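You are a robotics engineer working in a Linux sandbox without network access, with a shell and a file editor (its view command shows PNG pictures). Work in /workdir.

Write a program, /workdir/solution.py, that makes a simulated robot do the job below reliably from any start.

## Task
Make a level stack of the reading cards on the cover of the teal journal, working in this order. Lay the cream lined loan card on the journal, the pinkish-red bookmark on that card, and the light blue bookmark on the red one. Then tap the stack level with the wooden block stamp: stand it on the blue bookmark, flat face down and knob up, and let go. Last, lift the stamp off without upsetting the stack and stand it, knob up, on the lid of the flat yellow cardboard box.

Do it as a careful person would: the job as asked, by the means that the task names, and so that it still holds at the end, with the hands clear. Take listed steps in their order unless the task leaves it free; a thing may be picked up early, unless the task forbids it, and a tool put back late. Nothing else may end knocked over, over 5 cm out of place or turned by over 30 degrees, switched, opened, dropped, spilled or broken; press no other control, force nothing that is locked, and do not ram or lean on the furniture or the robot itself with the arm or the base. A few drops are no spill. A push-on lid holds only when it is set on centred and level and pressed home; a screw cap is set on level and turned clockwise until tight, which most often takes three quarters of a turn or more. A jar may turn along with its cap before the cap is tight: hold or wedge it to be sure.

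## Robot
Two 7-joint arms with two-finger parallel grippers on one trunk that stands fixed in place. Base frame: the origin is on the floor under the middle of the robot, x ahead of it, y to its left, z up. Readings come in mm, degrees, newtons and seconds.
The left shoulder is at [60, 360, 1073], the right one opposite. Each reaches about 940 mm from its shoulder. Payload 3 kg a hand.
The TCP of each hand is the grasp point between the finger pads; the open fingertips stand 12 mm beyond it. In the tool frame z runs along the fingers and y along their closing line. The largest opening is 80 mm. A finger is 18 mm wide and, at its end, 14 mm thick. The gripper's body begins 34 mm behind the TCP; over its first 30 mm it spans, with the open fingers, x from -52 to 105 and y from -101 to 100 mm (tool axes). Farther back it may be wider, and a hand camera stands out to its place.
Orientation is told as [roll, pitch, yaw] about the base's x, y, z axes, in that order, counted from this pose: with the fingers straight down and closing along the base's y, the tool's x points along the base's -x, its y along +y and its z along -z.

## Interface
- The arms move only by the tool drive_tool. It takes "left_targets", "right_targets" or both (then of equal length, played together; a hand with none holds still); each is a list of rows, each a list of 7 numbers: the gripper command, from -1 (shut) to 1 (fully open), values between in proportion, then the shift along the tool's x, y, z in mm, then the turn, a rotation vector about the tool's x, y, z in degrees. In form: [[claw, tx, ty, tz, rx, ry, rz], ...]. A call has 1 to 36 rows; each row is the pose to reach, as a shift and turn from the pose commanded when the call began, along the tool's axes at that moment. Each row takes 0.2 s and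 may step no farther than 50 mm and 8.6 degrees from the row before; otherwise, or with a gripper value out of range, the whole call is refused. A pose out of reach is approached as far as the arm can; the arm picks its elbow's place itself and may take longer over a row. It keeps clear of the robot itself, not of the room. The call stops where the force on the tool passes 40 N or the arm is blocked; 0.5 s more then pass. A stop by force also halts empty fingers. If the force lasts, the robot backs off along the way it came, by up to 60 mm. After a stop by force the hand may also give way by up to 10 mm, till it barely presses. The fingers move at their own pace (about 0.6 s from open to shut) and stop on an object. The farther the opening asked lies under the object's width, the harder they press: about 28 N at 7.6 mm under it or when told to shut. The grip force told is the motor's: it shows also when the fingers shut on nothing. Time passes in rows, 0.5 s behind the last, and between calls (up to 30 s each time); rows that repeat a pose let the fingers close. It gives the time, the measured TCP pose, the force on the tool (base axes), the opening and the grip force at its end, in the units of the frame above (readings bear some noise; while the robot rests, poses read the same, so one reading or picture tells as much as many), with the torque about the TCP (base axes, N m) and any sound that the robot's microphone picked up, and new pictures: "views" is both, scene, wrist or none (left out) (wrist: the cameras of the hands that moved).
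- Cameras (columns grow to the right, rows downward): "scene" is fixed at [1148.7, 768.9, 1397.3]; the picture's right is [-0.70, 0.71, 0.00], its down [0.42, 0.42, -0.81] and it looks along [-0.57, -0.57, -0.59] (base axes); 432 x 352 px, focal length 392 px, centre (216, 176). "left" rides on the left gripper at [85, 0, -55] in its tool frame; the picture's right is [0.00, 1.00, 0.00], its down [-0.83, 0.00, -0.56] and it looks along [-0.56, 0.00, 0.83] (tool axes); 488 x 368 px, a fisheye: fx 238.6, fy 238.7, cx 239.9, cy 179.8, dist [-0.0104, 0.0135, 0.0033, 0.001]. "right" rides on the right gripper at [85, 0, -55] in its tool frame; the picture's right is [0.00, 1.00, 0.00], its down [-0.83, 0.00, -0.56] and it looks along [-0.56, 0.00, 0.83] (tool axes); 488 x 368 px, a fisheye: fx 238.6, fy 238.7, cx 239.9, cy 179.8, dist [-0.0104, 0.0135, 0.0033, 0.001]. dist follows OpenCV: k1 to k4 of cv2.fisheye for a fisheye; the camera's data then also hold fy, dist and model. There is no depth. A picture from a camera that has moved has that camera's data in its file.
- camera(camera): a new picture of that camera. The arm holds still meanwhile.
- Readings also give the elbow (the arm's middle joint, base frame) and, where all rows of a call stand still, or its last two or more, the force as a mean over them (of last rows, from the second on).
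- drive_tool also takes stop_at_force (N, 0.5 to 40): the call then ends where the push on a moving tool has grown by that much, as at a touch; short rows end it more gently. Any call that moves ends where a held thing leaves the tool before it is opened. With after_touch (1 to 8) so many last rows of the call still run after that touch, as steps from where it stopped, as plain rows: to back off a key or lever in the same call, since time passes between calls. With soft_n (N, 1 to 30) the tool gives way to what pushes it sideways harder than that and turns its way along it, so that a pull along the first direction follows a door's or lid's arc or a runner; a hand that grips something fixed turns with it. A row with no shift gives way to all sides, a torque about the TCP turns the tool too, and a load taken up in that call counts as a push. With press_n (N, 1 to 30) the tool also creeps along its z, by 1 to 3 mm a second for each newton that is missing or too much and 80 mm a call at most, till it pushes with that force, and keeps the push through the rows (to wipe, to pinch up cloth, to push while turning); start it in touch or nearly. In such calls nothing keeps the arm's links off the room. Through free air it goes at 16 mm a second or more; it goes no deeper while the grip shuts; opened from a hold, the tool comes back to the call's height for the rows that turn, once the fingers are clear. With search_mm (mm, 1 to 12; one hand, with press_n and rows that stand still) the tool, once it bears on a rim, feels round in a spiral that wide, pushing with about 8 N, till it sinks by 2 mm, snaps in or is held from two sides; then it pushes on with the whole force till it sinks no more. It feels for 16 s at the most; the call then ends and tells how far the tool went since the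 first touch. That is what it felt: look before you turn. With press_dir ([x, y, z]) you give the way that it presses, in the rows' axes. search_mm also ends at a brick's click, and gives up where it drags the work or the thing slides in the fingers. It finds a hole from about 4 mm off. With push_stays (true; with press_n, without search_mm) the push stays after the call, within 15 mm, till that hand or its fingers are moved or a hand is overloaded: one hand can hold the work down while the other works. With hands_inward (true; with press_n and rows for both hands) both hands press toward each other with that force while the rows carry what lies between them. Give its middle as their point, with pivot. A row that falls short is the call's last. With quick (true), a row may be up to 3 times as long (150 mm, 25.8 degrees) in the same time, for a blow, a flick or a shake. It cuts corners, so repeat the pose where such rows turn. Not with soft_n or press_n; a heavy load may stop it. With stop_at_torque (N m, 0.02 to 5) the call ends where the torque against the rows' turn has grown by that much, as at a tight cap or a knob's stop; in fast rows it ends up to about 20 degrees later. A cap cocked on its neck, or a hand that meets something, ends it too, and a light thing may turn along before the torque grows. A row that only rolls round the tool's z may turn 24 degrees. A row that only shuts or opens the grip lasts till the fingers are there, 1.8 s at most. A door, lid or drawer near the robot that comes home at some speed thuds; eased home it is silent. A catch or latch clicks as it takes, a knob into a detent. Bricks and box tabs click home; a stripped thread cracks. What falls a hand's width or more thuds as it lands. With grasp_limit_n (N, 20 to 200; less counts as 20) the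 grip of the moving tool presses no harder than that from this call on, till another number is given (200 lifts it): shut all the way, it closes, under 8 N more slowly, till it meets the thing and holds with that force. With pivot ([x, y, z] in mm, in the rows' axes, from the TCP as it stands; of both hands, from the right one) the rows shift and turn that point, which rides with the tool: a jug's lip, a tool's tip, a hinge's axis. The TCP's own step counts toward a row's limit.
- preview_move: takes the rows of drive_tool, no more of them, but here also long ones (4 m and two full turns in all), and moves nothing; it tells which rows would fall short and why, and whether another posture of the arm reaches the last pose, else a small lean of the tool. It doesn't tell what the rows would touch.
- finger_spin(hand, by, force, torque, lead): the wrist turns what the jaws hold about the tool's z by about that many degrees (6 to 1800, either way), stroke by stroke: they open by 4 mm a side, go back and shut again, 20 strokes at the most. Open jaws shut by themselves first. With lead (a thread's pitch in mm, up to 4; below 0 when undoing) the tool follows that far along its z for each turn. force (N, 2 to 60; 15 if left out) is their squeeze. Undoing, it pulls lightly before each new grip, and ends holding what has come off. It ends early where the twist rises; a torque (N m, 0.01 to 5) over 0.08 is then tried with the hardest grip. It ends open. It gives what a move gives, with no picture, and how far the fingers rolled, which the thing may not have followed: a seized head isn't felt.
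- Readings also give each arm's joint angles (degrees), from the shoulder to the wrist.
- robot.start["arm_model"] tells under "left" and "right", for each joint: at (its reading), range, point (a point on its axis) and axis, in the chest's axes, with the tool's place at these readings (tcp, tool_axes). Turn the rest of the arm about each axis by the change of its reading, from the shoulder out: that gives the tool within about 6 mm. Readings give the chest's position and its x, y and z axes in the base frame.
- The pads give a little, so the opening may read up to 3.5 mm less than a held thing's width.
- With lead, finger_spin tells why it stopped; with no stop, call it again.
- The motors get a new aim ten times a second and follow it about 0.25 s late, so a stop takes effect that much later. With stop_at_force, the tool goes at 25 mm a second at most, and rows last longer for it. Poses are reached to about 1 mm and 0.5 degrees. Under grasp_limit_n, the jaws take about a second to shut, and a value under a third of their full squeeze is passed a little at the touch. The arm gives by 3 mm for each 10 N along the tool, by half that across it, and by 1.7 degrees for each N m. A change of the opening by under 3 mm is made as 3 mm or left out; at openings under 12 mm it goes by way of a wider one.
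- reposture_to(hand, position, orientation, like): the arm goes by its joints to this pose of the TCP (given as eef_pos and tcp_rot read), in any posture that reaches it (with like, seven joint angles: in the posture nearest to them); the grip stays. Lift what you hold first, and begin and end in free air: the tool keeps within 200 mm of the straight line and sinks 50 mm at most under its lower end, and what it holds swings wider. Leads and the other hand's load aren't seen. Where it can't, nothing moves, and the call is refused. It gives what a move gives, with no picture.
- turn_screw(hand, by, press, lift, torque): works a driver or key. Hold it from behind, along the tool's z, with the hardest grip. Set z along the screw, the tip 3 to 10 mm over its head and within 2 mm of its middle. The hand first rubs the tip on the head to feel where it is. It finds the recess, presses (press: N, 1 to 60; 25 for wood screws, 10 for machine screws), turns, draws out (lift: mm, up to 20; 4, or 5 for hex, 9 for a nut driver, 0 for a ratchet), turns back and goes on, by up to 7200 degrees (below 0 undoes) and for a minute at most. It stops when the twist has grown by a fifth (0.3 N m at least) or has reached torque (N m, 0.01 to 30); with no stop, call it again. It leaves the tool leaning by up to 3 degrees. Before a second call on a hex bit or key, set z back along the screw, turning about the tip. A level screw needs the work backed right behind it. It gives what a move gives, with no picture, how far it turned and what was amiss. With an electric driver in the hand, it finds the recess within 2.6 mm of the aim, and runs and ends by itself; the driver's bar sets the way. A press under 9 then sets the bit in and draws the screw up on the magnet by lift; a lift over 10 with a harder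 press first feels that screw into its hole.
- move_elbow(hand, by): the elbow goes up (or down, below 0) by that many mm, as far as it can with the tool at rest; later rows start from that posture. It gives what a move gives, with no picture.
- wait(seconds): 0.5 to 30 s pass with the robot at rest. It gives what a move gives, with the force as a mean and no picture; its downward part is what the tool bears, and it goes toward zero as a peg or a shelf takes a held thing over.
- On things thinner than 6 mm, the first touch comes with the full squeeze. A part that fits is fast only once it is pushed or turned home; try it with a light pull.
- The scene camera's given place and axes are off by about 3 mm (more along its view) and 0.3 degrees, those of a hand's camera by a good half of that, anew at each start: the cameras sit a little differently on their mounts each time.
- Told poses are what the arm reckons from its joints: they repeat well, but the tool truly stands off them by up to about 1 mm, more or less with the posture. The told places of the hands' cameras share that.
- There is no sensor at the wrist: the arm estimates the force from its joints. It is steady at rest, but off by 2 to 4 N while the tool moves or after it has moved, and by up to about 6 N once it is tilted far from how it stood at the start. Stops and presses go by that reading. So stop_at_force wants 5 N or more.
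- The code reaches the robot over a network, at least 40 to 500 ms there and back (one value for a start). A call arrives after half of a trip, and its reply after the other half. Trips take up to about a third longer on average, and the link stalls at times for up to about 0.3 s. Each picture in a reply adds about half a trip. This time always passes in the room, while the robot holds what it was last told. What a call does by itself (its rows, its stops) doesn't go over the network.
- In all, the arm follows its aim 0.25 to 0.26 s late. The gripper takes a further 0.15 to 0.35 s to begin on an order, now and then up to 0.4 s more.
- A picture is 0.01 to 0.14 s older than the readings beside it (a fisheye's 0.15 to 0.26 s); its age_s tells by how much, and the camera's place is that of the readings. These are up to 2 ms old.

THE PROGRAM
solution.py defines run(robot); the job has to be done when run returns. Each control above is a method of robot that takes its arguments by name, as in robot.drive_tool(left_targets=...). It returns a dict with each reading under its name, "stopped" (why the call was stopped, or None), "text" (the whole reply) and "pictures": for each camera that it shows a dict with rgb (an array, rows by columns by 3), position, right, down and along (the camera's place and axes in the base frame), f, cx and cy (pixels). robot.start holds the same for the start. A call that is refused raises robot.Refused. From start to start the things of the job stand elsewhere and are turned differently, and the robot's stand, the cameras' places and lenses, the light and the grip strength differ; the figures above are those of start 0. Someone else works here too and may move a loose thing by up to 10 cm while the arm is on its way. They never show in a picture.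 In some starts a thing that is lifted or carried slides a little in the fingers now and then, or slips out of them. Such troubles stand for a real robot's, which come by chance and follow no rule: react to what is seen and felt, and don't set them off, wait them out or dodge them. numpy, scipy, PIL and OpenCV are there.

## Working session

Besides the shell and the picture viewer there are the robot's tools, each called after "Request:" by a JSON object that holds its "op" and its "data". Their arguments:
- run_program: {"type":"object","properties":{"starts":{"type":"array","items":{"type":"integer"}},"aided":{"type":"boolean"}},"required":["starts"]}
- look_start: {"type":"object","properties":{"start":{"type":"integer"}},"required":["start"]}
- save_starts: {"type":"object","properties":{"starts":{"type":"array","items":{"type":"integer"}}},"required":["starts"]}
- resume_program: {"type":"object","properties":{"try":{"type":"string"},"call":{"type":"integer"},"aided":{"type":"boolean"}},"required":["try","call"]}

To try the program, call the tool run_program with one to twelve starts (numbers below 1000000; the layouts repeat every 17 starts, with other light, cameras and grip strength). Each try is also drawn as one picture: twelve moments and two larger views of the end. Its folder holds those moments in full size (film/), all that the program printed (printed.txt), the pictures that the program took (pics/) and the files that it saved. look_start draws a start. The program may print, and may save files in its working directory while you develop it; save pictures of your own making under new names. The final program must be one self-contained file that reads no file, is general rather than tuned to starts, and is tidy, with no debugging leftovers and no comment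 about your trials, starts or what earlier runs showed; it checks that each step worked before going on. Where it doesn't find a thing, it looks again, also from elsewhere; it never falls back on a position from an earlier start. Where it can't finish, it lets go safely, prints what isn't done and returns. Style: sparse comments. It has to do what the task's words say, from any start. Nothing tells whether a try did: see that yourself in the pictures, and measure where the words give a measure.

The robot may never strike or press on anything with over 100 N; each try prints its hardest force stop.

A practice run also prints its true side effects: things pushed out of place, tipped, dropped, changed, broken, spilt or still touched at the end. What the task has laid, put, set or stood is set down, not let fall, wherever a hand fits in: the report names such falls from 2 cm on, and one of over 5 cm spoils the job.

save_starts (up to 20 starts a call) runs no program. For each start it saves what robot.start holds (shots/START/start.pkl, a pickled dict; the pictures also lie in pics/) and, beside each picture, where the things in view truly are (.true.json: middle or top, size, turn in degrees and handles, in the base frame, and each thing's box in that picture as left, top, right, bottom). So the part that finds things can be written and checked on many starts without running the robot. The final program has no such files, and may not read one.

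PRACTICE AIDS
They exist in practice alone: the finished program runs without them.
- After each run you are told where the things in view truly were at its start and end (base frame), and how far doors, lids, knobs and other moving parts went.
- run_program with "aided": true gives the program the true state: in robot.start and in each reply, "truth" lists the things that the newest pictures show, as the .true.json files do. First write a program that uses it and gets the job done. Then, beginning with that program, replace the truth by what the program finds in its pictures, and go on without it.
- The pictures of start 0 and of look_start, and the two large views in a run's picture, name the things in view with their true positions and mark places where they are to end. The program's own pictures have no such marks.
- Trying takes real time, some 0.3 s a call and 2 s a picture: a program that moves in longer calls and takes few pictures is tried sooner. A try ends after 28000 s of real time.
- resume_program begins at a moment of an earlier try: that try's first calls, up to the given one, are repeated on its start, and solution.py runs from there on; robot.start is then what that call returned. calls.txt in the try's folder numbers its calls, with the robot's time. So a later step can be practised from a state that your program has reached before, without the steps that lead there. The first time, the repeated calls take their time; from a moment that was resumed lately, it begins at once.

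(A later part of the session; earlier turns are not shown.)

```bash
cd /workdir && cat src/b_vision.py; cat dev/debug.py
```

```text
# ---------------------------------------------------------------- seeing

def likeness(name, tint):
    """How much a colour is that of the named thing. Colours are log ratios against the desk's wood."""
    light, rg, gb = np.moveaxis(tint, -1, 0)
    if name == 'desk':
        return ramp(abs(rg), .09, .05) * ramp(gb, -.15, -.10) * ramp(gb, .19, .13) * ramp(light, -.9, -.7)
    if name == 'bare':
        return likeness('desk', tint) * ramp(light, -.42, -.28)
    if name == 'stamp':
        return ramp(rg, -.08, -.04) * ramp(rg, .24, .17) * ramp(gb, -.16, -.09) * ramp(gb, .8, .62)
    if name == 'card':
        return (ramp(rg + gb, -.14, -.23) * ramp(rg + gb, -.58, -.46) * ramp(rg, -.04, -.08)
                * ramp(gb, -.04, -.10) * ramp(light, -.25, -.05))
    if name == 'red':
        return ramp(rg - gb, .15, .35) * ramp(rg, 0, .08) * ramp(gb, -.05, -.15)
    if name == 'blue':
        return ramp(rg + gb, -.42, -.56) * ramp(rg - gb, -.2, -.08) * ramp(rg, -.1, -.18) * ramp(light, -.75, -.5)
    if name == 'box':
        return likeness('yellow', tint) * ramp(light, -.75, -.55) * ramp(gb, .95, .7)
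    if name == 'yellow':
        return ramp(gb - rg, .05, .15) * ramp(gb - 4.5 * rg, .2, .33) * ramp(rg, -.3, -.2) * ramp(light, -1.6, -1.3)
    return ramp(rg, -.22, -.36) * ramp(gb - rg, .03, .15) * ramp(light, .1, -.1)


def read_pixels(image, pixels):
    flat = pixels.reshape(-1, 2).clip(-9, 9999).astype(np.float32)
    padded = np.pad(flat, ((0, -len(flat) % 1024), (0, 0))).reshape(-1, 1024, 2)
    values = cv2.remap(image, padded, None, cv2.INTER_LINEAR).reshape(-1, image.shape[2])
    return values[:len(flat)].reshape(*pixels.shape[:-1], -1)


class View:
    """One picture, with the hand that carries the camera and its load masked out."""

    def __init__(self, picture, tool=None, load=None):
        self.picture = picture
        self.eye = np.asarray(picture['position'], float)
        self.axes = np.array([picture['right'], picture['down'], picture['along']], float)
        log = np.log(cv2.GaussianBlur(np.asarray(picture['rgb'], np.float32), (0, 0), 0.6) + 8)
        self.tint = np.dstack([log.mean(2), log[..., 0] - log[..., 1], log[..., 1] - log[..., 2],
                               self.free_pixels(log.shape[:2], tool, load)]).astype(np.float32)
        tint, seen = self.sample(ground(540, 860, -700, 700, 760, 6))
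        wood = seen & (abs(tint[..., 1] - .15) < .11) & (abs(tint[..., 2] - .25) < .19)
        self.tint[..., :3] -= np.median(tint[wood], 0) if wood.sum() > 40 else (5.1, .15, .25)

    def free_pixels(self, shape, tool, load):
        free = np.ones(shape, np.uint8)
        if tool is None:
            return free
        rows, cols = np.indices(shape)
        free[np.hypot(cols - self.picture['cx'], rows - self.picture['cy']) > 1.05 * self.picture['f']] = 0
        free[rows > self.picture['cy'] + 0.5 * self.picture['f']] = 0
        at, frame, gap = tool
        parts = [at + corners((-12, 12), side * (gap / 2 + np.array(y)), z) @ frame.T
                 for side in (-1, 1) for y, z in (((-1, 16), (-16, 14)), ((0, 30), (-40, -6)))]
        for part in parts + ([] if load is None else [load]):
            free *= self.outside(part)
        return cv2.erode(free, np.ones((3, 3), np.uint8))

    def outside(self, points):
        hull = cv2.convexHull(self.pixels(points).clip(-2000, 2000).astype(np.int32))
        return cv2.fillConvexPoly(np.ones(np.shape(self.picture['rgb'])[:2], np.uint8), hull, 0)

    def without(self, points):
        view = deepcopy(self)
        view.tint[..., 3] *= self.outside(points)
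        return view

    def pixels(self, points):
        camera = self.picture
        local = (points - self.eye) @ self.axes.T
        if camera.get('model') == 'fisheye':
            radius = np.maximum(norm(local[..., :2]), 1e-6)
            angle = np.arctan2(radius, local[..., 2])
            scale = angle * np.polyval([*camera['dist'][::-1], 1], angle ** 2) / radius
        else:
            scale = 1 / np.maximum(local[..., 2], 1e-3)
        focal = camera['f'], camera.get('fy', camera['f'])
        return local[..., :2] * scale[..., None] * focal + (camera['cx'] - .5, camera['cy'] - .5)

    def sample(self, points):
        """The colours seen at these points, and whether they are in view at all."""
        values = read_pixels(self.tint, self.pixels(points))
        return values[..., :3], values[..., 3] > .99

    @cached_property
    def edges(self):
        """Each pixel's edge direction as a doubled angle; its length nears one where it stands out locally."""
        across, down = (cv2.Sobel(self.tint[..., :3], -1, *order) * (1, 1.5, 1.5) for order in ((1, 0), (0, 1)))
        squared = ((down - 1j * across) ** 2).sum(2)
        field = cv2.GaussianBlur(np.dstack([squared.real, squared.imag]), (0, 0), .8)
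        usual = .15 * cv2.GaussianBlur(abs(squared), (0, 0), 3) + np.median(abs(squared))
        return (field / (norm(field) + usual + 1e-9)[..., None]).astype(np.float32)

    def along_edges(self, points, directions):
        """How well edges in the picture run along these directions at these points, from -1 to 1."""
        pixels = self.pixels(points)
        way = ((self.pixels(points + directions) - pixels) @ (1, 1j)) ** 2
        return (read_pixels(self.edges, pixels) @ (1, -1j) * way).real / (abs(way) + 1e-9)

    def passes(self, points, centres):
        """How far the lines of sight to the points (centre, point, 3) pass from the centres."""
        return norm(np.cross((centres - self.eye)[:, None], points - self.eye)) / norm(points - self.eye)

    def weight(self, points):
        return (300 / np.maximum(norm(points - self.eye), 150)) ** 2


def ground(x0, x1, y0, y1, z, step):
    x, y = np.meshgrid(np.arange(x0, x1, step), np.arange(y0, y1, step), indexing='ij')
    return np.dstack([x, y, np.full(x.shape, z)]).astype(float)


def square(middle, reach):
    return np.repeat(middle[:2], 2) + (-reach, reach, -reach, reach)


def blend(views, points, measure):
    """A measure of colour averaged over the views, nearer ones counting more, and where any view sees."""
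    total = weights = 0
    for view in views:
        tint, seen = view.sample(points)
        weight = seen * view.weight(points)
        total, weights = total + weight * measure(tint), weights + weight
    return total / np.maximum(weights, 1e-6), weights > 0


def desk_level(views):
    """The height at which the views agree best on the pattern of the desk's top."""
    def agreement(z):
        points = ground(560, 820, -600, 600, z, 4)
        total = squares = 0
        for view in views:
            tint, seen = view.sample(points)
            fine = (cv2.GaussianBlur(tint, (0, 0), .7) - cv2.GaussianBlur(tint, (0, 0), 2)) * (1, 3, 3)
            fine = np.tanh(fine / .05) * ndimage.binary_erosion(seen, iterations=4)[..., None]
            total, squares = total + fine, squares + fine ** 2
        return (total ** 2).sum() / squares.sum()
    rough = max(np.arange(680., 841, 8), key=agreement)
    return max(rough + np.arange(-6, 7), key=agreement)


def find_edge(views, level):
    """The desk's front edge as a point on it and the heading that leads in from it, or None."""
    origin, step, width, front_face = np.array([560., 0, level]), 3, 5, 4
    inward, along = np.arange(-200, 201, step), np.arange(-600, 601, 15)
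    best, edge = .25, None
    for angle in np.arange(-16, 16.1, .5):
        points = origin + inward[:, None, None] * unit(angle) + along[None, :, None] * unit(angle + 90)
        wood, seen = blend(views, points, lambda tint: likeness('desk', tint))
        mean = ndimage.uniform_filter1d(wood, width, 0)
        seen = ndimage.minimum_filter1d(seen, width, 0)
        both = seen[width:] & seen[:-width]
        rise = ((mean[width:] - mean[:-width]) * both).sum(1) / np.maximum(both.sum(1), len(along) / 4)
        if rise.max() > best:
            depth = inward[rise.argmax()] + step * width / 2 + front_face
            best, edge = rise.max(), (origin + depth * unit(angle), angle)
    dbg('edge', best, edge)  #DBG
    return edge


def outline_likeness(name, tint):
    if name != 'journal':
        return likeness('yellow' if name == 'box' else name, tint)
    return np.maximum(likeness(name, tint), .6 * (1 - likeness('stamp', tint)))


def fit_outline(views, thing, reaches=(10, 7, 6)):
    """Move the thing onto its outline in the views. Also gives the share of the outline that agrees."""
    rim, outward = thing.rim(6)
    share, step, width = 0, .5, 5
    for reach in reaches:
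        offsets = np.arange(-reach - step * width, reach + step * width + .1, step)
        rows, shifts, weights, visible, slack = [], [], [], [], []
        points, normals = thing.world(rim), outward @ thing.axes
        for view in views:
            far_side = ((view.eye - points) * normals).sum(1) < 0
            edge = points + np.where(far_side | (thing.size[2] < 5), thing.size[2], 0)[:, None] * UP
            tint, seen = view.sample(edge[:, None] + normals[:, None] * offsets[:, None])
            mean = ndimage.uniform_filter1d(outline_likeness(thing.name, tint), width, 1)
            drop = (mean[:, :-width] - mean[:, width:])[:, width // 2:-(width // 2)]
            peak = drop.max(1)
            crest = np.maximum(drop - .8 * peak[:, None], 0) + 1e-9
            places = (offsets[:-width] + step * width / 2)[width // 2:-(width // 2)]
            shifts.append((crest * places).sum(1) / crest.sum(1))
            slack.append(1 + norm(edge - view.eye) / 100)
            visible.append(seen.all(1) * view.weight(edge))
            weights.append(visible[-1] * (peak > .25))
            rows.append(np.column_stack([normals[:, :2], np.cross(points - thing.at, normals)[:, 2] / 50]))
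        rows, shifts, weights = np.vstack(rows), np.concatenate(shifts), np.concatenate(weights)
        change = np.zeros(3)
        for scale in (reach, reach / 2, 1.5, 1.5):
            robust = rows.T * weights / (1 + ((shifts - rows @ change) / scale) ** 2) ** 2
            change = np.linalg.solve(robust @ rows + .02 * np.eye(3), robust @ shifts)
        thing = Thing(thing.name, thing.at + (*change[:2], 0), thing.yaw + np.degrees(change[2] / 50))
        agreeing = weights * (abs(shifts - rows @ change) < np.concatenate(slack))
        covered = (np.sum(visible, 0) > 0).mean()
        share = agreeing.sum() / max(np.sum(visible), 1e-6) * ramp(covered, .15, .4)
    return thing, share


def match_flat(views, name, window, level):
    length, width, height = SIZE[name]
    step, ring = 3, 9
    half = int(np.hypot(length, width) / 2 / step) + 5
    points = ground(*(window + half * step * np.array([-1, 1, -1, 1])), level + height, step)

    def measure(tint):
        cover = [.6 * likeness(other, tint) for other in ('card', 'red', 'blue') if name == 'journal']
        return np.max([likeness(name, tint)] + cover, 0)
    like, seen = blend(views, points, measure)
    cells = np.mgrid[-half:half + 1, -half:half + 1].transpose(1, 2, 0) * step

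    def mean_under(mask):
        kernel = (mask / mask.sum()).astype(np.float32)
        total, part = (cv2.matchTemplate(a.astype(np.float32), kernel, cv2.TM_CCORR) for a in (like, seen))
        return total / (.75 * part + .25)
    best, thing = .42, None
    for yaw in range(0, 180, 6):
        out = np.maximum(abs(cells @ unit(yaw)[:2]) - length / 2, abs(cells @ unit(yaw + 90)[:2]) - width / 2)
        score = mean_under(out < -1) - mean_under((out > 2) & (out < 2 + ring))
        i = np.unravel_index(score.argmax(), score.shape)
        if score[i] > best:
            best, thing = score[i], Thing(name, points[half:, half:][i] - height * UP, yaw)
    if thing is None:
        return 0, None
    thing, share = fit_outline(views, thing)
    dbg('flat', name, round(float(best), 2), round(float(share), 2), thing.at.round(1), round(thing.yaw, 1))  #DBG
    return (np.sqrt(best) * share, thing) if share > .55 else (0, None)


def find_flat(views, name, window, level):
    """The flat thing that lies at this level somewhere in the window (x0, x1, y0, y1), or None.
    Glare may spoil some of the views, so they are also tried one by one."""
    score, thing = match_flat(views, name, window, level)
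    if score > .72 or len(views) == 1:
        return thing
    best, single = max((match_flat([view], name, window, level) for view in views), key=lambda match: match[0])
    return fit_outline(views, single)[0] if best > max(score, .65) else thing


def spine_side(views, journal):
    """The views without the open side of the journal, where the rise of the cover hides a card."""
    halves = [journal.world(corners(np.linspace(-75, 75, 16), side * np.linspace(5, 85, 17), journal.size[2:]))
              for side in (-1, 1)]
    hidden = min(halves, key=lambda half: blend(views, half, lambda tint: likeness('card', tint))[0].mean())
    return [view.without(hidden) for view in views]


def knob_fit(view, places):
    """Evidence in one view for the stamp's ball and neck standing at each place, and its weight."""
    ball = places + KNOB_HEIGHT * UP
    ray = (ball - view.eye) / norm(ball - view.eye)[:, None]
    across = unit(bearing(ray) + 90)[:, None]
    angles = np.radians(np.linspace(-140, 140, 17))[:, None]
    outward = np.sin(angles) * across + np.cos(angles) * np.cross(ray[:, None], across)
    sides, heights = corners((-NECK_RADIUS, NECK_RADIUS), (27, 33, 39, 45)).T[..., None]
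    neck = places[:, None] + sides * across + heights * UP
    agreement = np.hstack([view.along_edges(ball[:, None] + KNOB_RADIUS * outward, np.cross(ray[:, None], outward)),
                           view.along_edges(neck, UP)])
    used = np.hstack([np.ones(outward.shape[:2]), view.passes(neck, ball) > KNOB_RADIUS])
    tint, seen = view.sample(np.concatenate([ball[:, None] + .7 * KNOB_RADIUS * outward[:, ::2],
                                             places[:, None] + heights[:3] * UP], 1))
    fit = np.average(agreement, 1, used) - .5 * (1 - likeness('stamp', tint).mean(1))
    return fit, seen.all(1) * view.weight(ball)


def block_fit(view, places, yaws):
    """The same for the edges of the stamp's block."""
    rim, outward = Thing('stamp', np.zeros(3), 0).rim(6)
    axes = np.stack([unit(yaws), unit(yaws + 90), np.tile(UP, (len(yaws), 1))], 1)
    feet, normals = places[:, None] + rim @ axes, outward @ axes
    facing = ((view.eye - feet) * normals).sum(2) > .25 * norm(view.eye - feet)
    points = np.concatenate([feet + BLOCK_HEIGHT * UP, feet + UP], 1)
    agreement = view.along_edges(points, np.tile(np.cross(UP, normals), (1, 2, 1)))
    used = np.hstack([np.ones_like(facing), facing])
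    for height, radius in ((KNOB_HEIGHT, KNOB_RADIUS), (42, NECK_RADIUS), (31, NECK_RADIUS)):
        used &= view.passes(points, places + height * UP) > radius + 1
    tint, seen = view.sample(places[:, None] + (.7 * rim[::2]) @ axes + BLOCK_HEIGHT * UP)
    fit = (agreement * used).sum(1) / (used.sum(1) + 1) - .5 * (1 - likeness('stamp', tint).mean(1))
    return fit, (seen.mean(1) > .6) * view.weight(places)


def over_views(views, fit, *poses):
    total, weights = np.zeros((2, len(poses[0])))
    for view in views:
        near = view.sample(poses[0])[1] & (view.weight(poses[0]) > .3)
        if near.any():
            value, weight = fit(view, *[part[near] for part in poses])
            total[near] += value * weight
            weights[near] += weight
    return total / (weights + .15)


def find_stamp(views, window, level):
    """The stamp standing knob up at this level somewhere in the window, or None."""
    def best_of(tries, count):
        places, yaws = tries[:, :3], tries[:, 3]
        scores = (over_views(views, knob_fit, places) + over_views(views, block_fit, places, yaws)) / 2
        return tries[np.argsort(-scores)[:count]], scores.max()
    places = ground(*window, level, 2 if len(views) < 4 else 3).reshape(-1, 3)
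    for height in (KNOB_HEIGHT, BLOCK_HEIGHT):
        places = places[blend(views, places + height * UP, lambda tint: likeness('stamp', tint))[0] > .5]
        if not len(places):
            return None
    places = places[np.argsort(-over_views(views, knob_fit, places))[:200]]
    tries = np.array([(*at, yaw) for at in places for yaw in range(0, 180, 10)])
    for step, count in ((2, 12), (1, 6), (1, 3), (.5, 1)):
        nudges = corners(*[(-step, 0, step)] * 2, (0,), (-2 * step, 0, 2 * step))
        tries = np.unique((best_of(tries, count)[0][:, None] + nudges).reshape(-1, 4), axis=0)
    (best,), score = best_of(tries, 1)
    dbg('stamp', round(score, 2), best.round(1))  #DBG
    return Thing('stamp', best[:3], best[3]) if score > .38 else None


class Clutter:
    """How high the other things on the desk may be: space through which bare desk is seen is empty."""
    WINDOW, STEP, KNOWN, TALL = (420, 1140, -900, 900), 6, 150, 360

    def __init__(self, views, level, edge, things):
        self.level = level
        base = ground(*self.WINDOW, level, self.STEP)
        inside = (base - edge[0]) @ unit(edge[1])
        rises = np.arange(0, self.KNOWN, self.STEP)
        height = np.full(inside.shape, self.TALL)
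        height[inside < 10] = 0
        for rise in rises:
            open_cells = height == self.TALL
            points = base[open_cells] + rise * UP
            votes = np.zeros(len(points))
            for view in views:
                tint, seen = view.sample(points)
                hits = view.eye + (points - view.eye) * (view.eye[2] - level) / (view.eye[2] - level - rise)
                bare = likeness('bare', tint)
                for thing in things:
                    if thing.size[2] < 5:
                        bare[thing.distance(hits) < 8] = 1
                votes += seen * bare * ((hits - edge[0]) @ unit(edge[1]) > 0)
            height[open_cells] = np.where(votes > 1.3, rise, self.TALL)
        for thing in things:
            height[thing.distance(base + UP) < 13] = 0
        self.height = ndimage.grey_opening(height, size=(2, 2))
        rises = np.arange(0, self.TALL + 60, self.STEP)
        from_tall = self.STEP * ndimage.distance_transform_edt(self.height < self.TALL)
        overhang = 40 * ramp(rises, self.KNOWN, self.KNOWN + 100) * (rises < self.TALL)
        solid = (self.height[..., None] > rises) | (from_tall[..., None] < overhang)
        self.field = ((ndimage.distance_transform_edt(~solid) - ndimage.distance_transform_edt(solid) - .5)
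                      * self.STEP).astype(np.float32)

    def distance(self, points):
        cells = (points - (self.WINDOW[0], self.WINDOW[2], self.level)) / self.STEP
        return ndimage.map_coordinates(self.field, np.moveaxis(cells, -1, 0), order=1, mode='nearest')


import pickle as _pickle, time as _time
np.set_printoptions(suppress=True, linewidth=200)
_state = {'clock': 0, 'n': 0, 'pics': [], 'surveys': 0}
def dbg(*a):
    line = ' '.join([f'[{_state["n"]} {_state["clock"]:.0f}s]', *map(str, a)]).replace('np.float64', '')
    if globals().get('MOCK') or globals().get('OFFLINE'): _print(line)
    else:
        with open('log.txt', 'a') as f: f.write(line + '\n')
_print = print
def print(*a, **k):
    _print(*a, **k)
    if not (globals().get('MOCK') or globals().get('OFFLINE')): dbg(*a)
def dbg_drive(arm, part, options, reply):
    _state['clock'] = reply['clock']; _state['n'] += 1
    o = {k: v for k, v in options.items() if k != 'press_dir'}
    dbg(arm.side[0], len(part), o or '', arm.pose.round(1), 'gap', arm.gap, 'F', np.round(reply[arm.side + '_ft_force']).astype(int), 'q', arm.joints.round().astype(int), (reply['stopped'] or '')[:110])
    text = reply.get('text', '')
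    for line in text.splitlines():
        if 'sound' in line.lower() or 'heard' in line.lower(): dbg('   TEXT', line[:200])
def dbg_picture(arm, picture):
    _state['n'] += 1
    dbg('picture', arm.side)
    _state['pics'].append(dict(n=_state['n'], picture=dict(picture), pose=arm.pose, gap=arm.gap, held=arm.held, load=arm.load))
    if not globals().get('MOCK'): _pickle.dump(_state['pics'][-1], open(f'look{_state["n"]:03d}.pkl', 'wb'))
def dbg_survey(views, overview):
    _state['n'] += 1; _state['surveys'] += 1
    if not globals().get('MOCK'): _pickle.dump([dict(v.picture) for v in views + [overview]], open(f'views{_state["surveys"]}.pkl', 'wb'))
```

```bash
cd /workdir && ls runs | tail -40; cat dev/drags.py; OMP_NUM_THREADS=1 python3 dev/drags.py 'runs/008*' 2>&1 | head -60
```

```text
002_start0
003_start0
004_start0
005_start0
006_start17
006_start18
006_start19
006_start20
006_start21
006_start22
006_start23
006_start24
006_start25
007_start26
008_start27
008_start28
008_start29
008_start30
008_start31
008_start32
008_start33
008_start34
009_start28
010_start28
011_start28
import re,glob,sys,numpy as np
for f in sorted(sum((glob.glob(f'/workdir/runs/{p}/{n}.txt') for p in sys.argv[1:] for n in ('printed','log')),[])):
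    prev=None
    for l in open(f):
        m=re.match(r"\[(\d+) \d+s\] ([lr]) (\d+) (\{.*?\})? ?\[(.*?)\] gap ([\d.]+) F \[(.*?)\] q \[(.*?)\] ?(.*)",l)
        if not m: continue
        p=np.array(m[5].split(),float)
        if m[4] and 'press' in m[4] and int(m[3])>3:
            d=p-prev; n=int(m[3])
            print(f.split('/')[-2][-7:],m[1],m[4][-3:-1],'gap',round(float(m[6])),'rows',n,'from',prev[:4].round(1),'d',d[:4].round(1),'F',m[7],'F0',F0,re.findall(r'at (\d+) N',m[9]))
        prev,F0=p,m[7]
```

```bash
cd /workdir && cat dev/all.sh; cat dev/mock.py | head -220; cat dev/show.sh dev/exp.sh
```

```text
#!/bin/bash
cd /workdir; export OMP_NUM_THREADS=1 OPENBLAS_NUM_THREADS=1
python3 dev/mock.py 0 1 2 3 4 5 6 7 8 "$@" > /tmp/a.txt 2>&1 &
python3 dev/mock.py 9 10 11 12 13 14 15 16 "$@" > /tmp/b.txt 2>&1; wait
cat /tmp/a.txt /tmp/b.txt | grep -v '\] edge' | cut -c1-260
"""Kinematic stand-in for the robot: python3 dev/mock.py LAYOUT... [-v] [-j seed]"""
import sys, pickle, glob, time, io, contextlib, traceback, os
sys.path.insert(0, '/workdir/dev')
from data import truth_of
MOCK = True
for f in sorted(glob.glob('/workdir/src/*.py')) + ['/workdir/dev/debug.py']: exec(compile(open(f).read(), f, 'exec'))
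real_edge, RealClutter = find_edge, Clutter
rng = np.random.default_rng(0)

def stored_views(n):
    fs = [f for f in glob.glob('/workdir/runs/*/views1.pkl') if int(f.split('start')[1].split('/')[0]) % 17 == n]
    def tool_of(p):
        y=p['right']; x=-0.8272*p['down']-0.5619*p['along']; z=np.cross(x,y); R=np.array([x,y,z]).T
        return p['position']-R@[85,0,-55],R,80
    if fs: pics = pickle.load(open(sorted(fs)[-1], 'rb'))
    elif n < 9:
        rs = pickle.load(open(f'/workdir/runs/006_start{17+n}/survey.pkl', 'rb'))
        pics = [r['pictures'][c] for r in rs for c in ('left', 'right')] + [rs[0]['pictures']['scene']]
    else:
        s = pickle.load(open(f'/workdir/shots/{n}/start.pkl', 'rb'))['pictures']; pics = [s['left'], s['right']] * 2 + [s['scene']]
    return [View(p, tool_of(p)) for p in pics[:-1]] + [View(pics[-1])]

class Mock:
    class Refused(Exception): pass
    def __init__(s, n, jitter=None):
        s.start = pickle.load(open(f'/workdir/shots/{n}/start.pkl', 'rb'))
        s.things = {k: Thing(k, np.array([*v[0], 760.]), float(v[1])) for k, v in truth_of(n).items()}
        s.views = stored_views(n); s.edge = real_edge(s.views[:-1], 760.)
        s.clutter = RealClutter(s.views, 760., s.edge, s.things.values())
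        s.clock, s.held, s.pics, s.worst = 0, None, 0, 99
        if jitter is not None:
            r = np.random.default_rng(jitter + 100 * n)
            for t in s.things.values():
                for _ in range(200):
                    new = Thing(t.name, t.at + r.uniform(0, 100) * unit(r.uniform(0, 360)), r.uniform(0, 180))
                    rim = new.world(new.rim(8)[0] + UP)
                    if min(o.distance(rim).min() for o in s.things.values() if o is not t) > 8 and s.clutter.distance(rim).min() > 5 and ((rim - s.edge[0]) @ unit(s.edge[1])).min() > 0:
                        t.at, t.yaw = new.at, new.yaw; break
        s.arms = {k: Arm(s, k) for k in ('left', 'right')}
    def reply(s, stopped=None):
        r = {'stopped': stopped, 'clock': s.clock}
        for k, a in s.arms.items():
            r.update({k + '_eef_pos': a.pose[:3].tolist(), k + '_tcp_rot': Rotation.from_matrix(frames(a.pose) @ TOOL_DOWN).as_euler('xyz', degrees=True).tolist(),
                      k + '_joint angles': a.joints.tolist(), k + '_finger_gap': a.gap, k + '_ft_force': [0, 0, 0]})
        return r
    def floor(s, p, skip):
        return max([760.] + [t.top[2] for t in s.things.values() if t.name not in skip and t.name != 'stamp' and t.covers(p)])
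    def drive_tool(s, stop_at_force=None, press_n=None, press_dir=None, **kw):
        (key, rows), = kw.items(); a = s.arms[key.split('_')[0]]; rows = np.array(rows)
        d = np.diff(np.vstack([np.zeros(7), rows]), axis=0)
        if len(rows) > 36 or norm(d[:, 1:4]).max() > 50 or norm(d[:, 4:]).max() > 8.6 or abs(rows[:, 0]).max() > 1: raise s.Refused('rows')
        F, p0, stopped = frames(a.pose), a.pose.copy(), None
        for row in rows:
            R = F @ Rotation.from_rotvec(row[4:], degrees=True).as_matrix(); old = a.pose
            a.read({a.side + '_joint angles': a.joints, a.side + '_finger_gap': a.gap, a.side + '_eef_pos': p0[:3] + F @ row[1:4], a.side + '_tcp_rot': Rotation.from_matrix(R @ TOOL_DOWN).as_euler('xyz', degrees=True)}, a.pose[3])
            q, miss, _ = a.solve(a.pose[None], a.joints, 12); a.joints = q[0]; s.clock += .2
            s.worst = min(s.worst, np.minimum(q - a.low, a.high - q).min())
            if miss[0] > 8: a.pose = old; stopped = 'out of reach'; break
            if s.held and s.held[0] is a:
                t = s.things[s.held[1]]; t.at = tool_points(a.pose, s.held[2][None])[0]; t.yaw = a.pose[3] + s.held[3]
            if stop_at_force:
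                if s.held and s.held[0] is a and s.held[1] != 'card': depth = s.floor(t.at, [t.name]) - t.at[2]
                else: depth = max((s.floor(p, []) - p[2]) for p in tool_points(a.pose, finger_points(a.gap)) if (p - s.edge[0]) @ unit(s.edge[1]) > 0 or p[2] > 780) if abs(a.pose[5]) < 40 else -1
                if depth > 0:
                    a.pose = raised(a.pose, depth); stopped = 'touch'
                    if s.held: t.at = t.at + depth * UP
                    break
        if press_n:
            under = [t for t in s.things.values() if t.size[2] < 5 and t.covers(tool_points(p0, np.array([[0, 0, 12.]]))[0])]
            t = max(under, key=lambda t: t.at[2]); turn = (a.pose[3] - p0[3]) * (.85 if a.gap > 70 else 0)
            c0, c1 = (tool_points(p, np.array([[0, 0, 12.]]))[0] for p in (p0, a.pose))
            t.at = (c1 + Rotation.from_rotvec(turn * UP, degrees=True).apply(t.at - c0)) * (1, 1, 0) + t.at[2] * UP; t.yaw += turn
        want = (rows[-1, 0] + 1) * 40; s.clock += .7
        if s.held and s.held[0] is a:
            if want > 5:
                t = s.things[s.held[1]]
                if t.name == 'card': t.at = t.at - 6 * unit(a.pose[3] - np.sign(-a.pose[5]) * 90)
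                t.at[2] = s.floor(t.at, [t.name]); s.held = None; a.gap = want
        else:
            if want == 0 and a.gap > 0:
                near = [t for t in s.things.values() if t.name in HELD_GAP and t.distance(a.pose[:3]) < 13]
                if near:
                    t = max(near, key=lambda t: t.at[2]); s.held = a, t.name, (t.at - a.pose[:3]) @ frames(a.pose), t.yaw - a.pose[3]
                    want = {'card': .9, 'stamp': 24.4}.get(t.name, 35)
            a.gap = want
        return s.reply(stopped)
    def reposture_to(s, hand, position, orientation, like):
        a = s.arms[hand]
        a.read({hand + '_joint angles': like, hand + '_finger_gap': a.gap, hand + '_eef_pos': position, hand + '_tcp_rot': orientation}, 0)
        q, miss, _ = a.solve(a.pose[None], a.joints, 30); a.joints = q[0]; s.clock += 4
        if miss[0] > 2: raise s.Refused('reposture')
        return s.reply()
    def camera(s, camera):
        s.pics += 1
        return {'pictures': s.start['pictures']}

def seen(name, window):
    t = robot.things[name]
    if window[0] < t.at[0] < window[1] and window[2] < t.at[1] < window[3]:
        return Thing(name, t.at + (*rng.normal(0, .8, 2), 0), (t.yaw + rng.normal(0, .5)) % 180)
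class View(View):
    def __init__(self, picture, tool=None, load=None):
        if building: super().__init__(picture, tool, load)
        self.picture = picture; self.eye = np.array(picture['position'])
    def without(self, p): return self
find_flat = lambda views, name, window, level: seen(name, window)
spine_side = lambda v, j: v
find_stamp = lambda views, window, level: seen('stamp', window)
desk_level = lambda views: 763.
find_edge = lambda views, level: (robot.edge[0] * (1, 1, 0) + level * UP, robot.edge[1])
Clutter = lambda *a: robot.clutter
if __name__ == '__main__':
    args = sys.argv[1:]; jitter = None
    if '-j' in args: i = args.index('-j'); jitter = int(args[i + 1]); del args[i:i + 2]
    os.makedirs('/workdir/dev/mock', exist_ok=True)
    for n in [int(a) for a in args if a.isdigit()]:
        building = True; robot = Mock(n, jitter); building = False
        out, t0 = io.StringIO(), time.time(); _state.update(n=0, clock=0)
        with contextlib.redirect_stdout(out):
            try: run(robot)
            except Exception: print('CRASH', traceback.format_exc())
        text = out.getvalue(); open(f'/workdir/dev/mock/{n}.txt', 'w').write(text)
        plans = []
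        for l in text.splitlines():
            w = l.split()
            if len(w) > 5 and w[2] == 'plan' and (not plans or plans[-1][:2] != w[3:5] or moved): plans.append(w[3:6]); moved = False
            if 'stop_at_force' in l: moved = True
        print(n, f'calls {_state["n"]} pics {robot.pics} sim {robot.clock:.0f}s cpu {time.time() - t0:.0f}s margin {robot.worst:.0f} |', ' '.join(f'{p[0][:2]}{p[1][0].upper()}{float(p[2]):.0f}' for p in plans),
              '|', [l.split('] ', 1)[1][:40] for l in text.splitlines() if '] lay' in l][-1:], *[l for l in text.splitlines() if l.startswith(('Setback', 'Not done'))][:4])
        if 'CRASH' in text: print(text[text.index('CRASH'):][-900:])
#!/bin/bash
# dev/show.sh RUN FROM TO [grep -v pattern]: compact log between call numbers
f=/workdir/runs/$1/log.txt; [ -f $f ] || f=/workdir/runs/$1/printed.txt
awk -v a=$2 -v b=$3 '{ if (match($0,/^\[[0-9]+/)) n=substr($0,2,RLENGTH-1)+0; if (n>=a && n<=b) print }' $f | grep -v "picture\|${4:-route}" | sed -E "s/np.float64//g; s/  +/ /g; s/\[ /[/g; s/'press_n': /P/; s/'stop_at_force': /S/; s/stopped in row ([0-9]+) \([a-z]+ hand\): the force on the tool changed.*/T\1/; s/ [0-9]+s\]/]/; s/\.0?([] ,])/\1/g" | cut -c1-170
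#!/bin/bash
# dev/exp.sh LAYOUT FILE: solution.py = src + debug + arm model + experiment (for resume_program)
cd /workdir
python3 - "$1" > /tmp/model.py <<'P'
import pickle,sys,json,numpy as np
s=pickle.load(open(f'/workdir/shots/{sys.argv[1]}/start.pkl','rb'))
print('\nfalse=False\nMODEL =',json.dumps({k:s[k] for k in('arm_model','chest position','chest axes')},default=lambda o:o.tolist()))
P
cat src/*.py dev/debug.py /tmp/model.py "$2" > solution.py; python3 -m py_compile solution.py; rm -rf __pycache__
```

```bash
cd /workdir && OMP_NUM_THREADS=1 python3 dev/drags.py '008*' '009*' '010*' '011*' 2>&1 | sed -E 's/ +/ /g' | cut -c1-150
```

```text
start27 32 12 gap 80 rows 21 from [721.7 379.3 773.1 -1.4] d [-65.7 76.5 -0.2 35.6] F 2 -3 12 F0 -5 0 13 []
start27 33 12 gap 80 rows 20 from [656. 455.8 772.9 34.2] d [-63.8 71. 0.2 33.4] F 3 -4 12 F0 2 -3 12 []
start27 43 6 gap 20 rows 17 from [620.3 515.7 773.1 66.1] d [-68.1 -6.5 0.1 0. ] F 2 0 6 F0 -2 -1 6 []
start27 51 6 gap 20 rows 5 from [559. 507.3 773.2 65.9] d [-7.1 0.2 0. 0.1] F 3 0 5 F0 0 -1 5 []
start28 32 12 gap 80 rows 17 from [566.4 505.5 773.3 14.5] d [-0.1 0.3 0.1 -0.3] F 0 0 1 F0 -3 1 11 ['57']
start28 62 12 gap 79 rows 21 from [ 565.6 506.9 773.5 -166.1] d [ 6.1 79.3 -0.3 64.9] F 0 -5 11 F0 -5 -1 12 []
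start28 71 12 gap 80 rows 15 from [ 575.9 577.1 773.4 -116.7] d [ 1.1 -0.9 0. 0.5] F -2 0 2 F0 -3 -2 13 ['74']
start28 120 12 gap 80 rows 21 from [577.2 576.6 773.3 63.5] d [0.4 0. 0. 0.1] F 1 0 0 F0 -3 -3 13 ['56']
start28 150 6 gap 20 rows 21 from [598.5 566.4 773.3 -26.4] d [-70. -45.3 -0.1 0. ] F 3 1 6 F0 -2 0 8 []
start28 178 12 gap 80 rows 21 from [ 644.2 249. 790.8 -134.3] d [ 1.5 -1.7 -0.2 59.5] F 0 -1 12 F0 -3 -1 12 []
start28 187 12 gap 80 rows 5 from [645.3 242.3 791. -86.2] d [ 0.6 5.2 -0.5 11.1] F 0 0 11 F0 -4 1 12 []
start29 32 12 gap 80 rows 15 from [708.6 428.9 773.1 19.6] d [-30.1 -60.4 0.1 43.1] F -1 2 10 F0 -5 0 12 []
start29 33 12 gap 80 rows 14 from [678.5 368.5 773.2 62.7] d [-28.6 -56.4 -0.1 37.3] F 1 4 10 F0 -1 2 10 []
start29 43 6 gap 20 rows 17 from [649.6 317.8 773.3 2.5] d [-66.4 -36.4 -0.1 0.2] F 1 4 5 F0 -2 2 6 []
start30 32 12 gap 80 rows 15 from [528.6 472.9 772.9 53.8] d [0.2 0.7 0.1 0.4] F 0 1 -2 F0 -4 -1 12 ['69']
start30 62 12 gap 80 rows 15 from [ 532.2 473.3 772.9 -126. ] d [ 3.7 63.7 -0.2 22.4] F -1 -6 11 F0 -4 1 14 []
start30 63 12 gap 80 rows 14 from [ 535.9 537. 772.7 -103.6] d [ 0.2 59.5 0.1 20. ] F 0 -5 13 F0 -1 -6 11 []
start30 73 6 gap 20 rows 17 from [532.7 596.4 773. 5.6] d [-59. -6.3 0. -0.1] F 3 1 6 F0 -4 -4 9 []
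start31 32 12 gap 79 rows 19 from [761.6 466.6 773.4 12.9] d [-81.3 18.6 -0.3 27. ] F 2 0 14 F0 -4 -1 12 []
start31 33 12 gap 79 rows 18 from [680.3 485.2 773.1 39.9] d [-75.5 17.1 0.2 23.9] F 2 -1 12 F0 2 0 14 []
start31 43 6 gap 20 rows 17 from [629.6 490.3 773.6 62.2] d [-66.7 -2.3 -0.1 -0.1] F 3 1 6 F0 -4 1 7 []
start31 51 6 gap 20 rows 5 from [569.4 487.4 773.4 61.9] d [-6.6 0.2 0. 0.5] F 1 0 7 F0 -4 -1 7 []
start31 77 12 gap 80 rows 13 from [653.1 280.1 790.8 -13.3] d [ -0.2 -1.7 -0.1 -29.9] F 0 2 13 F0 -4 1 11 []
start31 86 12 gap 80 rows 5 from [649. 282.8 790.9 -31.5] d [ 5.4 -4.3 -0.4 -11.4] F -1 0 12 F0 -5 0 13 []
start33 32 12 gap 79 rows 17 from [707.1 401.4 773.9 -67.5] d [-31.3 1.3 -0.2 -42.4] F 3 -1 12 F0 -3 0 12 []
start33 42 6 gap 20 rows 17 from [676.9 405.4 773.9 -12.6] d [-61.6 47.1 -0.4 -0.2] F 1 -4 7 F0 -3 -1 7 []
start34 32 12 gap 80 rows 13 from [585. 505.7 773.6 27.6] d [22.9 2.9 0.1 39.1] F -2 0 13 F0 -4 -1 12 []
start34 41 12 gap 80 rows 5 from [605.6 503.8 773.9 59.5] d [ 2.2 1. -0.3 7.1] F -3 -1 13 F0 -3 -1 11 []
start34 51 6 gap 19 rows 17 from [629. 493.2 773.8 63.4] d [-64. -4.6 0. -0.5] F 4 -1 6 F0 -3 -1 7 []
start28 4 18 gap 80 rows 6 from [566.1 505.3 773.3 14.4] d [ 5.2 -27.6 -0.1 -16.2] F 0 4 11 F0 -4 -1 12 []
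start28 9 18 gap 80 rows 6 from [569.4 475.2 773.5 -2. ] d [-0.5 26.7 0.1 14.5] F 0 0 0 F0 -6 -2 14 []
start28 10 12 gap 79 rows 6 from [568.9 501.9 773.6 12.5] d [ 0.5 2.3 -0.2 1.5] F 1 -5 12 F0 0 0 0 []
start28 15 18 gap 80 rows 6 from [565.3 505.5 773.3 14.8] d [ 0.2 0.1 0.1 -0.2] F 0 0 2 F0 -5 -2 12 ['49']
start28 16 12 gap 80 rows 13 from [565.5 505.6 773.4 14.6] d [ 0.6 0.4 -0.3 0.3] F -1 -1 3 F0 0 0 2 ['62']
start28 21 18 gap 79 rows 6 from [570.1 475.5 772.8 -1.9] d [-1. 28.7 0.2 15.6] F 2 -5 11 F0 -1 -1 11 []
start28 26 18 gap 80 rows 6 from [565.3 505.6 772.9 14.7] d [ 4.1 -27.6 0.1 -16.5] F -3 5 12 F0 -4 -2 11 []
start28 33 18 gap 79 rows 6 from [569.9 476.4 772.8 -2. ] d [-0.3 27.3 0.2 15.9] F 3 -6 13 F0 -4 -2 13 []
start28 40 18 gap 80 rows 10 from [555.8 537. 773.2 19.4] d [ 5.1 -28.1 0.1 -16.1] F -2 5 12 F0 -4 -2 12 []
start28 45 18 gap 79 rows 10 from [558.8 506.6 773.4 3.1] d [ 0.2 28.3 -0.2 15.6] F 2 -6 13 F0 -4 -1 13 []
start28 50 18 gap 80 rows 10 from [556.2 536.7 773.2 19.8] d [ 3.8 -27.3 -0.1 -16.4] F -1 5 11 F0 -2 -2 11 []
start28 55 18 gap 79 rows 10 from [559.4 506.7 773.1 2.6] d [-1.5 27.5 0.1 16.5] F 1 -5 11 F0 -2 0 11 []
start28 60 18 gap 80 rows 10 from [556. 537.2 773.2 19.3] d [ 4.5 -28.6 0. -15.9] F -1 6 13 F0 -4 -1 12 []
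start28 67 18 gap 80 rows 10 from [559.8 507.1 773.4 2.9] d [-1.9 26.9 -0.1 15.8] F 0 -7 12 F0 -6 -1 12 []
start28 74 18 gap 79 rows 6 from [558.6 535.5 773.3 18.4] d [ 3.2 -28.5 0. -16.2] F 2 2 7 F0 -2 0 8 []
start28 79 18 gap 79 rows 6 from [562. 506.3 773.2 2. ] d [-2.6 28.5 0.1 16.5] F 0 -3 6 F0 -2 -1 7 []
start28 84 18 gap 80 rows 6 from [559. 536. 773.2 18.7] d [ 2.3 -28.9 0.1 -16.9] F 1 2 5 F0 -3 -2 7 []
start28 89 18 gap 80 rows 6 from [562.1 505.7 773.4 2.1] d [-2.2 29.1 -0.2 16.2] F 0 -3 8 F0 -2 -1 7 []
start28 94 18 gap 80 rows 6 from [558.2 536.1 773.1 18.8] d [ 3.3 -29.6 0.2 -16.9] F -1 4 6 F0 -2 -1 7 []
start28 101 18 gap 80 rows 6 from [562. 506.1 773.2 1.9] d [-3.1 29.2 0. 16.6] F 0 -3 5 F0 -2 0 7 []
start28 107 18 gap 80 rows 6 from [556. 535. 773.4 19.8] d [ 5. -27.8 -0.3 -16.1] F 0 5 11 F0 1 0 1 []
start28 111 18 gap 79 rows 6 from [559.2 504.2 773.3 3. ] d [-1.3 28.3 -0.1 16.7] F 1 -6 13 F0 0 0 1 []
start28 115 18 gap 79 rows 6 from [555.3 535.2 773.7 19.9] d [ 5.2 -28.2 -0.5 -16.5] F 0 4 11 F0 0 0 0 []
start28 119 18 gap 79 rows 6 from [558.6 504.4 773.5 3.4] d [-0.2 29.3 -0.4 15.9] F 2 -5 12 F0 0 0 -1 []
start28 123 18 gap 79 rows 6 from [554.7 535.1 773.5 20. ] d [ 6.9 -28.2 -0.3 -16.5] F 0 4 11 F0 1 -1 0 []
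start28 129 18 gap 80 rows 6 from [559.5 505.2 773.7 3.2] d [-0.9 11.1 -0.3 6.8] F 1 0 -1 F0 0 1 0 []
start28 130 12 gap 79 rows 10 from [558.6 516.3 773.4 10. ] d [ 0.9 16.7 0. 9.5] F 1 -5 12 F0 1 0 -1 []
start28 137 18 gap 80 rows 10 from [564.4 540. 773.5 19.8] d [ 2. -28.7 -0.2 -16.6] F 0 3 6 F0 -2 -1 8 []
start28 142 18 gap 80 rows 10 from [567.2 510.3 773.2 3.1] d [-2.6 29. 0. 16.3] F -2 -3 7 F0 -1 0 7 []
start28 147 18 gap 80 rows 10 from [564.3 539.8 773.2 19.5] d [ 2.2 -28.5 0.2 -16.2] F -1 2 6 F0 0 -2 7 []
start28 152 18 gap 79 rows 10 from [566.9 509.5 773.3 3.1] d [-1.5 29.7 0. 15.9] F 0 -4 8 F0 -3 -1 8 []
start28 157 18 gap 79 rows 10 from [564.5 540.3 773.3 19.6] d [ 2.9 -30.2 0. -16.5] F 2 3 5 F0 -2 -1 7 []
start28 164 18 gap 79 rows 10 from [567.3 510.3 773.4 3.1] d [-2.7 28.6 -0.1 16.3] F 1 -3 7 F0 -3 -1 9 []
start28 4 6 gap 80 rows 14 from [566.5 505. 773.3 14.4] d [ 0.1 -18.9 0.1 -29.6] F -2 2 7 F0 -3 -1 7 []
start28 10 6 gap 79 rows 14 from [569.2 491.4 773.5 -2.6] d [ 1.1 18.5 -0.2 29.8] F 0 -3 6 F0 0 1 5 []
start28 16 6 gap 79 rows 14 from [569.8 506. 773.5 19.4] d [ 1.2 -19.3 -0.2 -29.6] F 1 3 7 F0 -3 -1 7 []
start28 22 6 gap 79 rows 14 from [557.5 487.4 773.7 5.6] d [ 1.9 19.9 -0.1 29.4] F 2 -1 7 F0 -2 0 5 []
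start28 28 6 gap 80 rows 14 from [546.7 497.1 774.2 16.1] d [ 1.9 -20. -0.2 -29.8] F 1 1 6 F0 -1 0 5 []
start28 34 6 gap 79 rows 14 from [536.4 480.4 774. 1.3] d [ 1.1 19.9 -0.2 29.5] F 2 -2 7 F0 -1 -1 5 []
start28 40 2 gap 80 rows 7 from [524.7 493.5 774.6 14.4] d [ 0.5 0.2 -0.8 -0.6] F -1 -1 7 F0 -1 1 1 []
start28 41 6 gap 79 rows 14 from [525.2 493.7 773.8 13.8] d [ 0.6 -19.4 -0.4 -29.4] F 2 1 6 F0 -1 -1 7 []
start28 46 2 gap 80 rows 7 from [513.5 478.4 774.4 -1.3] d [-0.1 0.3 -0.9 0. ] F 1 0 5 F0 0 -1 0 []
start28 47 6 gap 79 rows 14 from [513.4 478.7 773.5 -1.3] d [ 0.9 19.6 -0.2 30. ] F 1 -2 8 F0 1 0 5 []
start28 53 18 gap 79 rows 4 from [503.5 491.2 773.3 12.4] d [ 0.5 0.1 -0.2 0. ] F -5 -1 17 F0 -3 -1 7 []
start28 54 6 gap 79 rows 4 from [504. 491.3 773.1 12.4] d [-0.3 0.1 0.2 0. ] F 0 0 4 F0 -5 -1 17 []
start28 55 6 gap 80 rows 14 from [503.7 491.4 773.3 12.4] d [ -0.3 -19.3 0. -29.9] F 0 3 7 F0 0 0 4 []
start28 61 18 gap 80 rows 4 from [504.9 476.7 773.4 -5.5] d [ 0.2 0.1 -0.3 -0.1] F -6 0 18 F0 -1 0 5 []
start28 62 6 gap 80 rows 4 from [505.1 476.8 773.1 -5.6] d [0.2 0. 0.3 0. ] F -2 0 6 F0 -6 0 18 []
start28 63 6 gap 80 rows 14 from [505.3 476.8 773.4 -5.6] d [-0.5 19.5 0. 30.1] F -2 -2 4 F0 -2 0 6 []
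start28 69 18 gap 79 rows 4 from [516.1 495.3 773.5 9.3] d [ 0.2 0. -0.4 0.1] F -5 0 19 F0 -2 -1 5 []
start28 70 6 gap 80 rows 4 from [516.3 495.3 773.1 9.4] d [ 0.1 0. 0.3 -0.1] F -2 0 6 F0 -5 0 19 []
start28 71 6 gap 80 rows 14 from [516.4 495.3 773.4 9.3] d [ -0.4 -19.1 0.2 -30. ] F -1 2 5 F0 -2 0 6 []
start28 77 18 gap 80 rows 4 from [528. 475.8 773.3 -6.1] d [ 0.1 0. -0.1 -0.1] F -7 0 17 F0 -3 1 6 []
start28 78 6 gap 80 rows 4 from [528.1 475.8 773.2 -6.2] d [0.1 0.1 0.1 0. ] F -3 0 7 F0 -7 0 17 []
start28 79 6 gap 79 rows 14 from [528.2 475.9 773.3 -6.2] d [ 0.9 19. 0.1 29.6] F 0 -2 6 F0 -3 0 7 []
```

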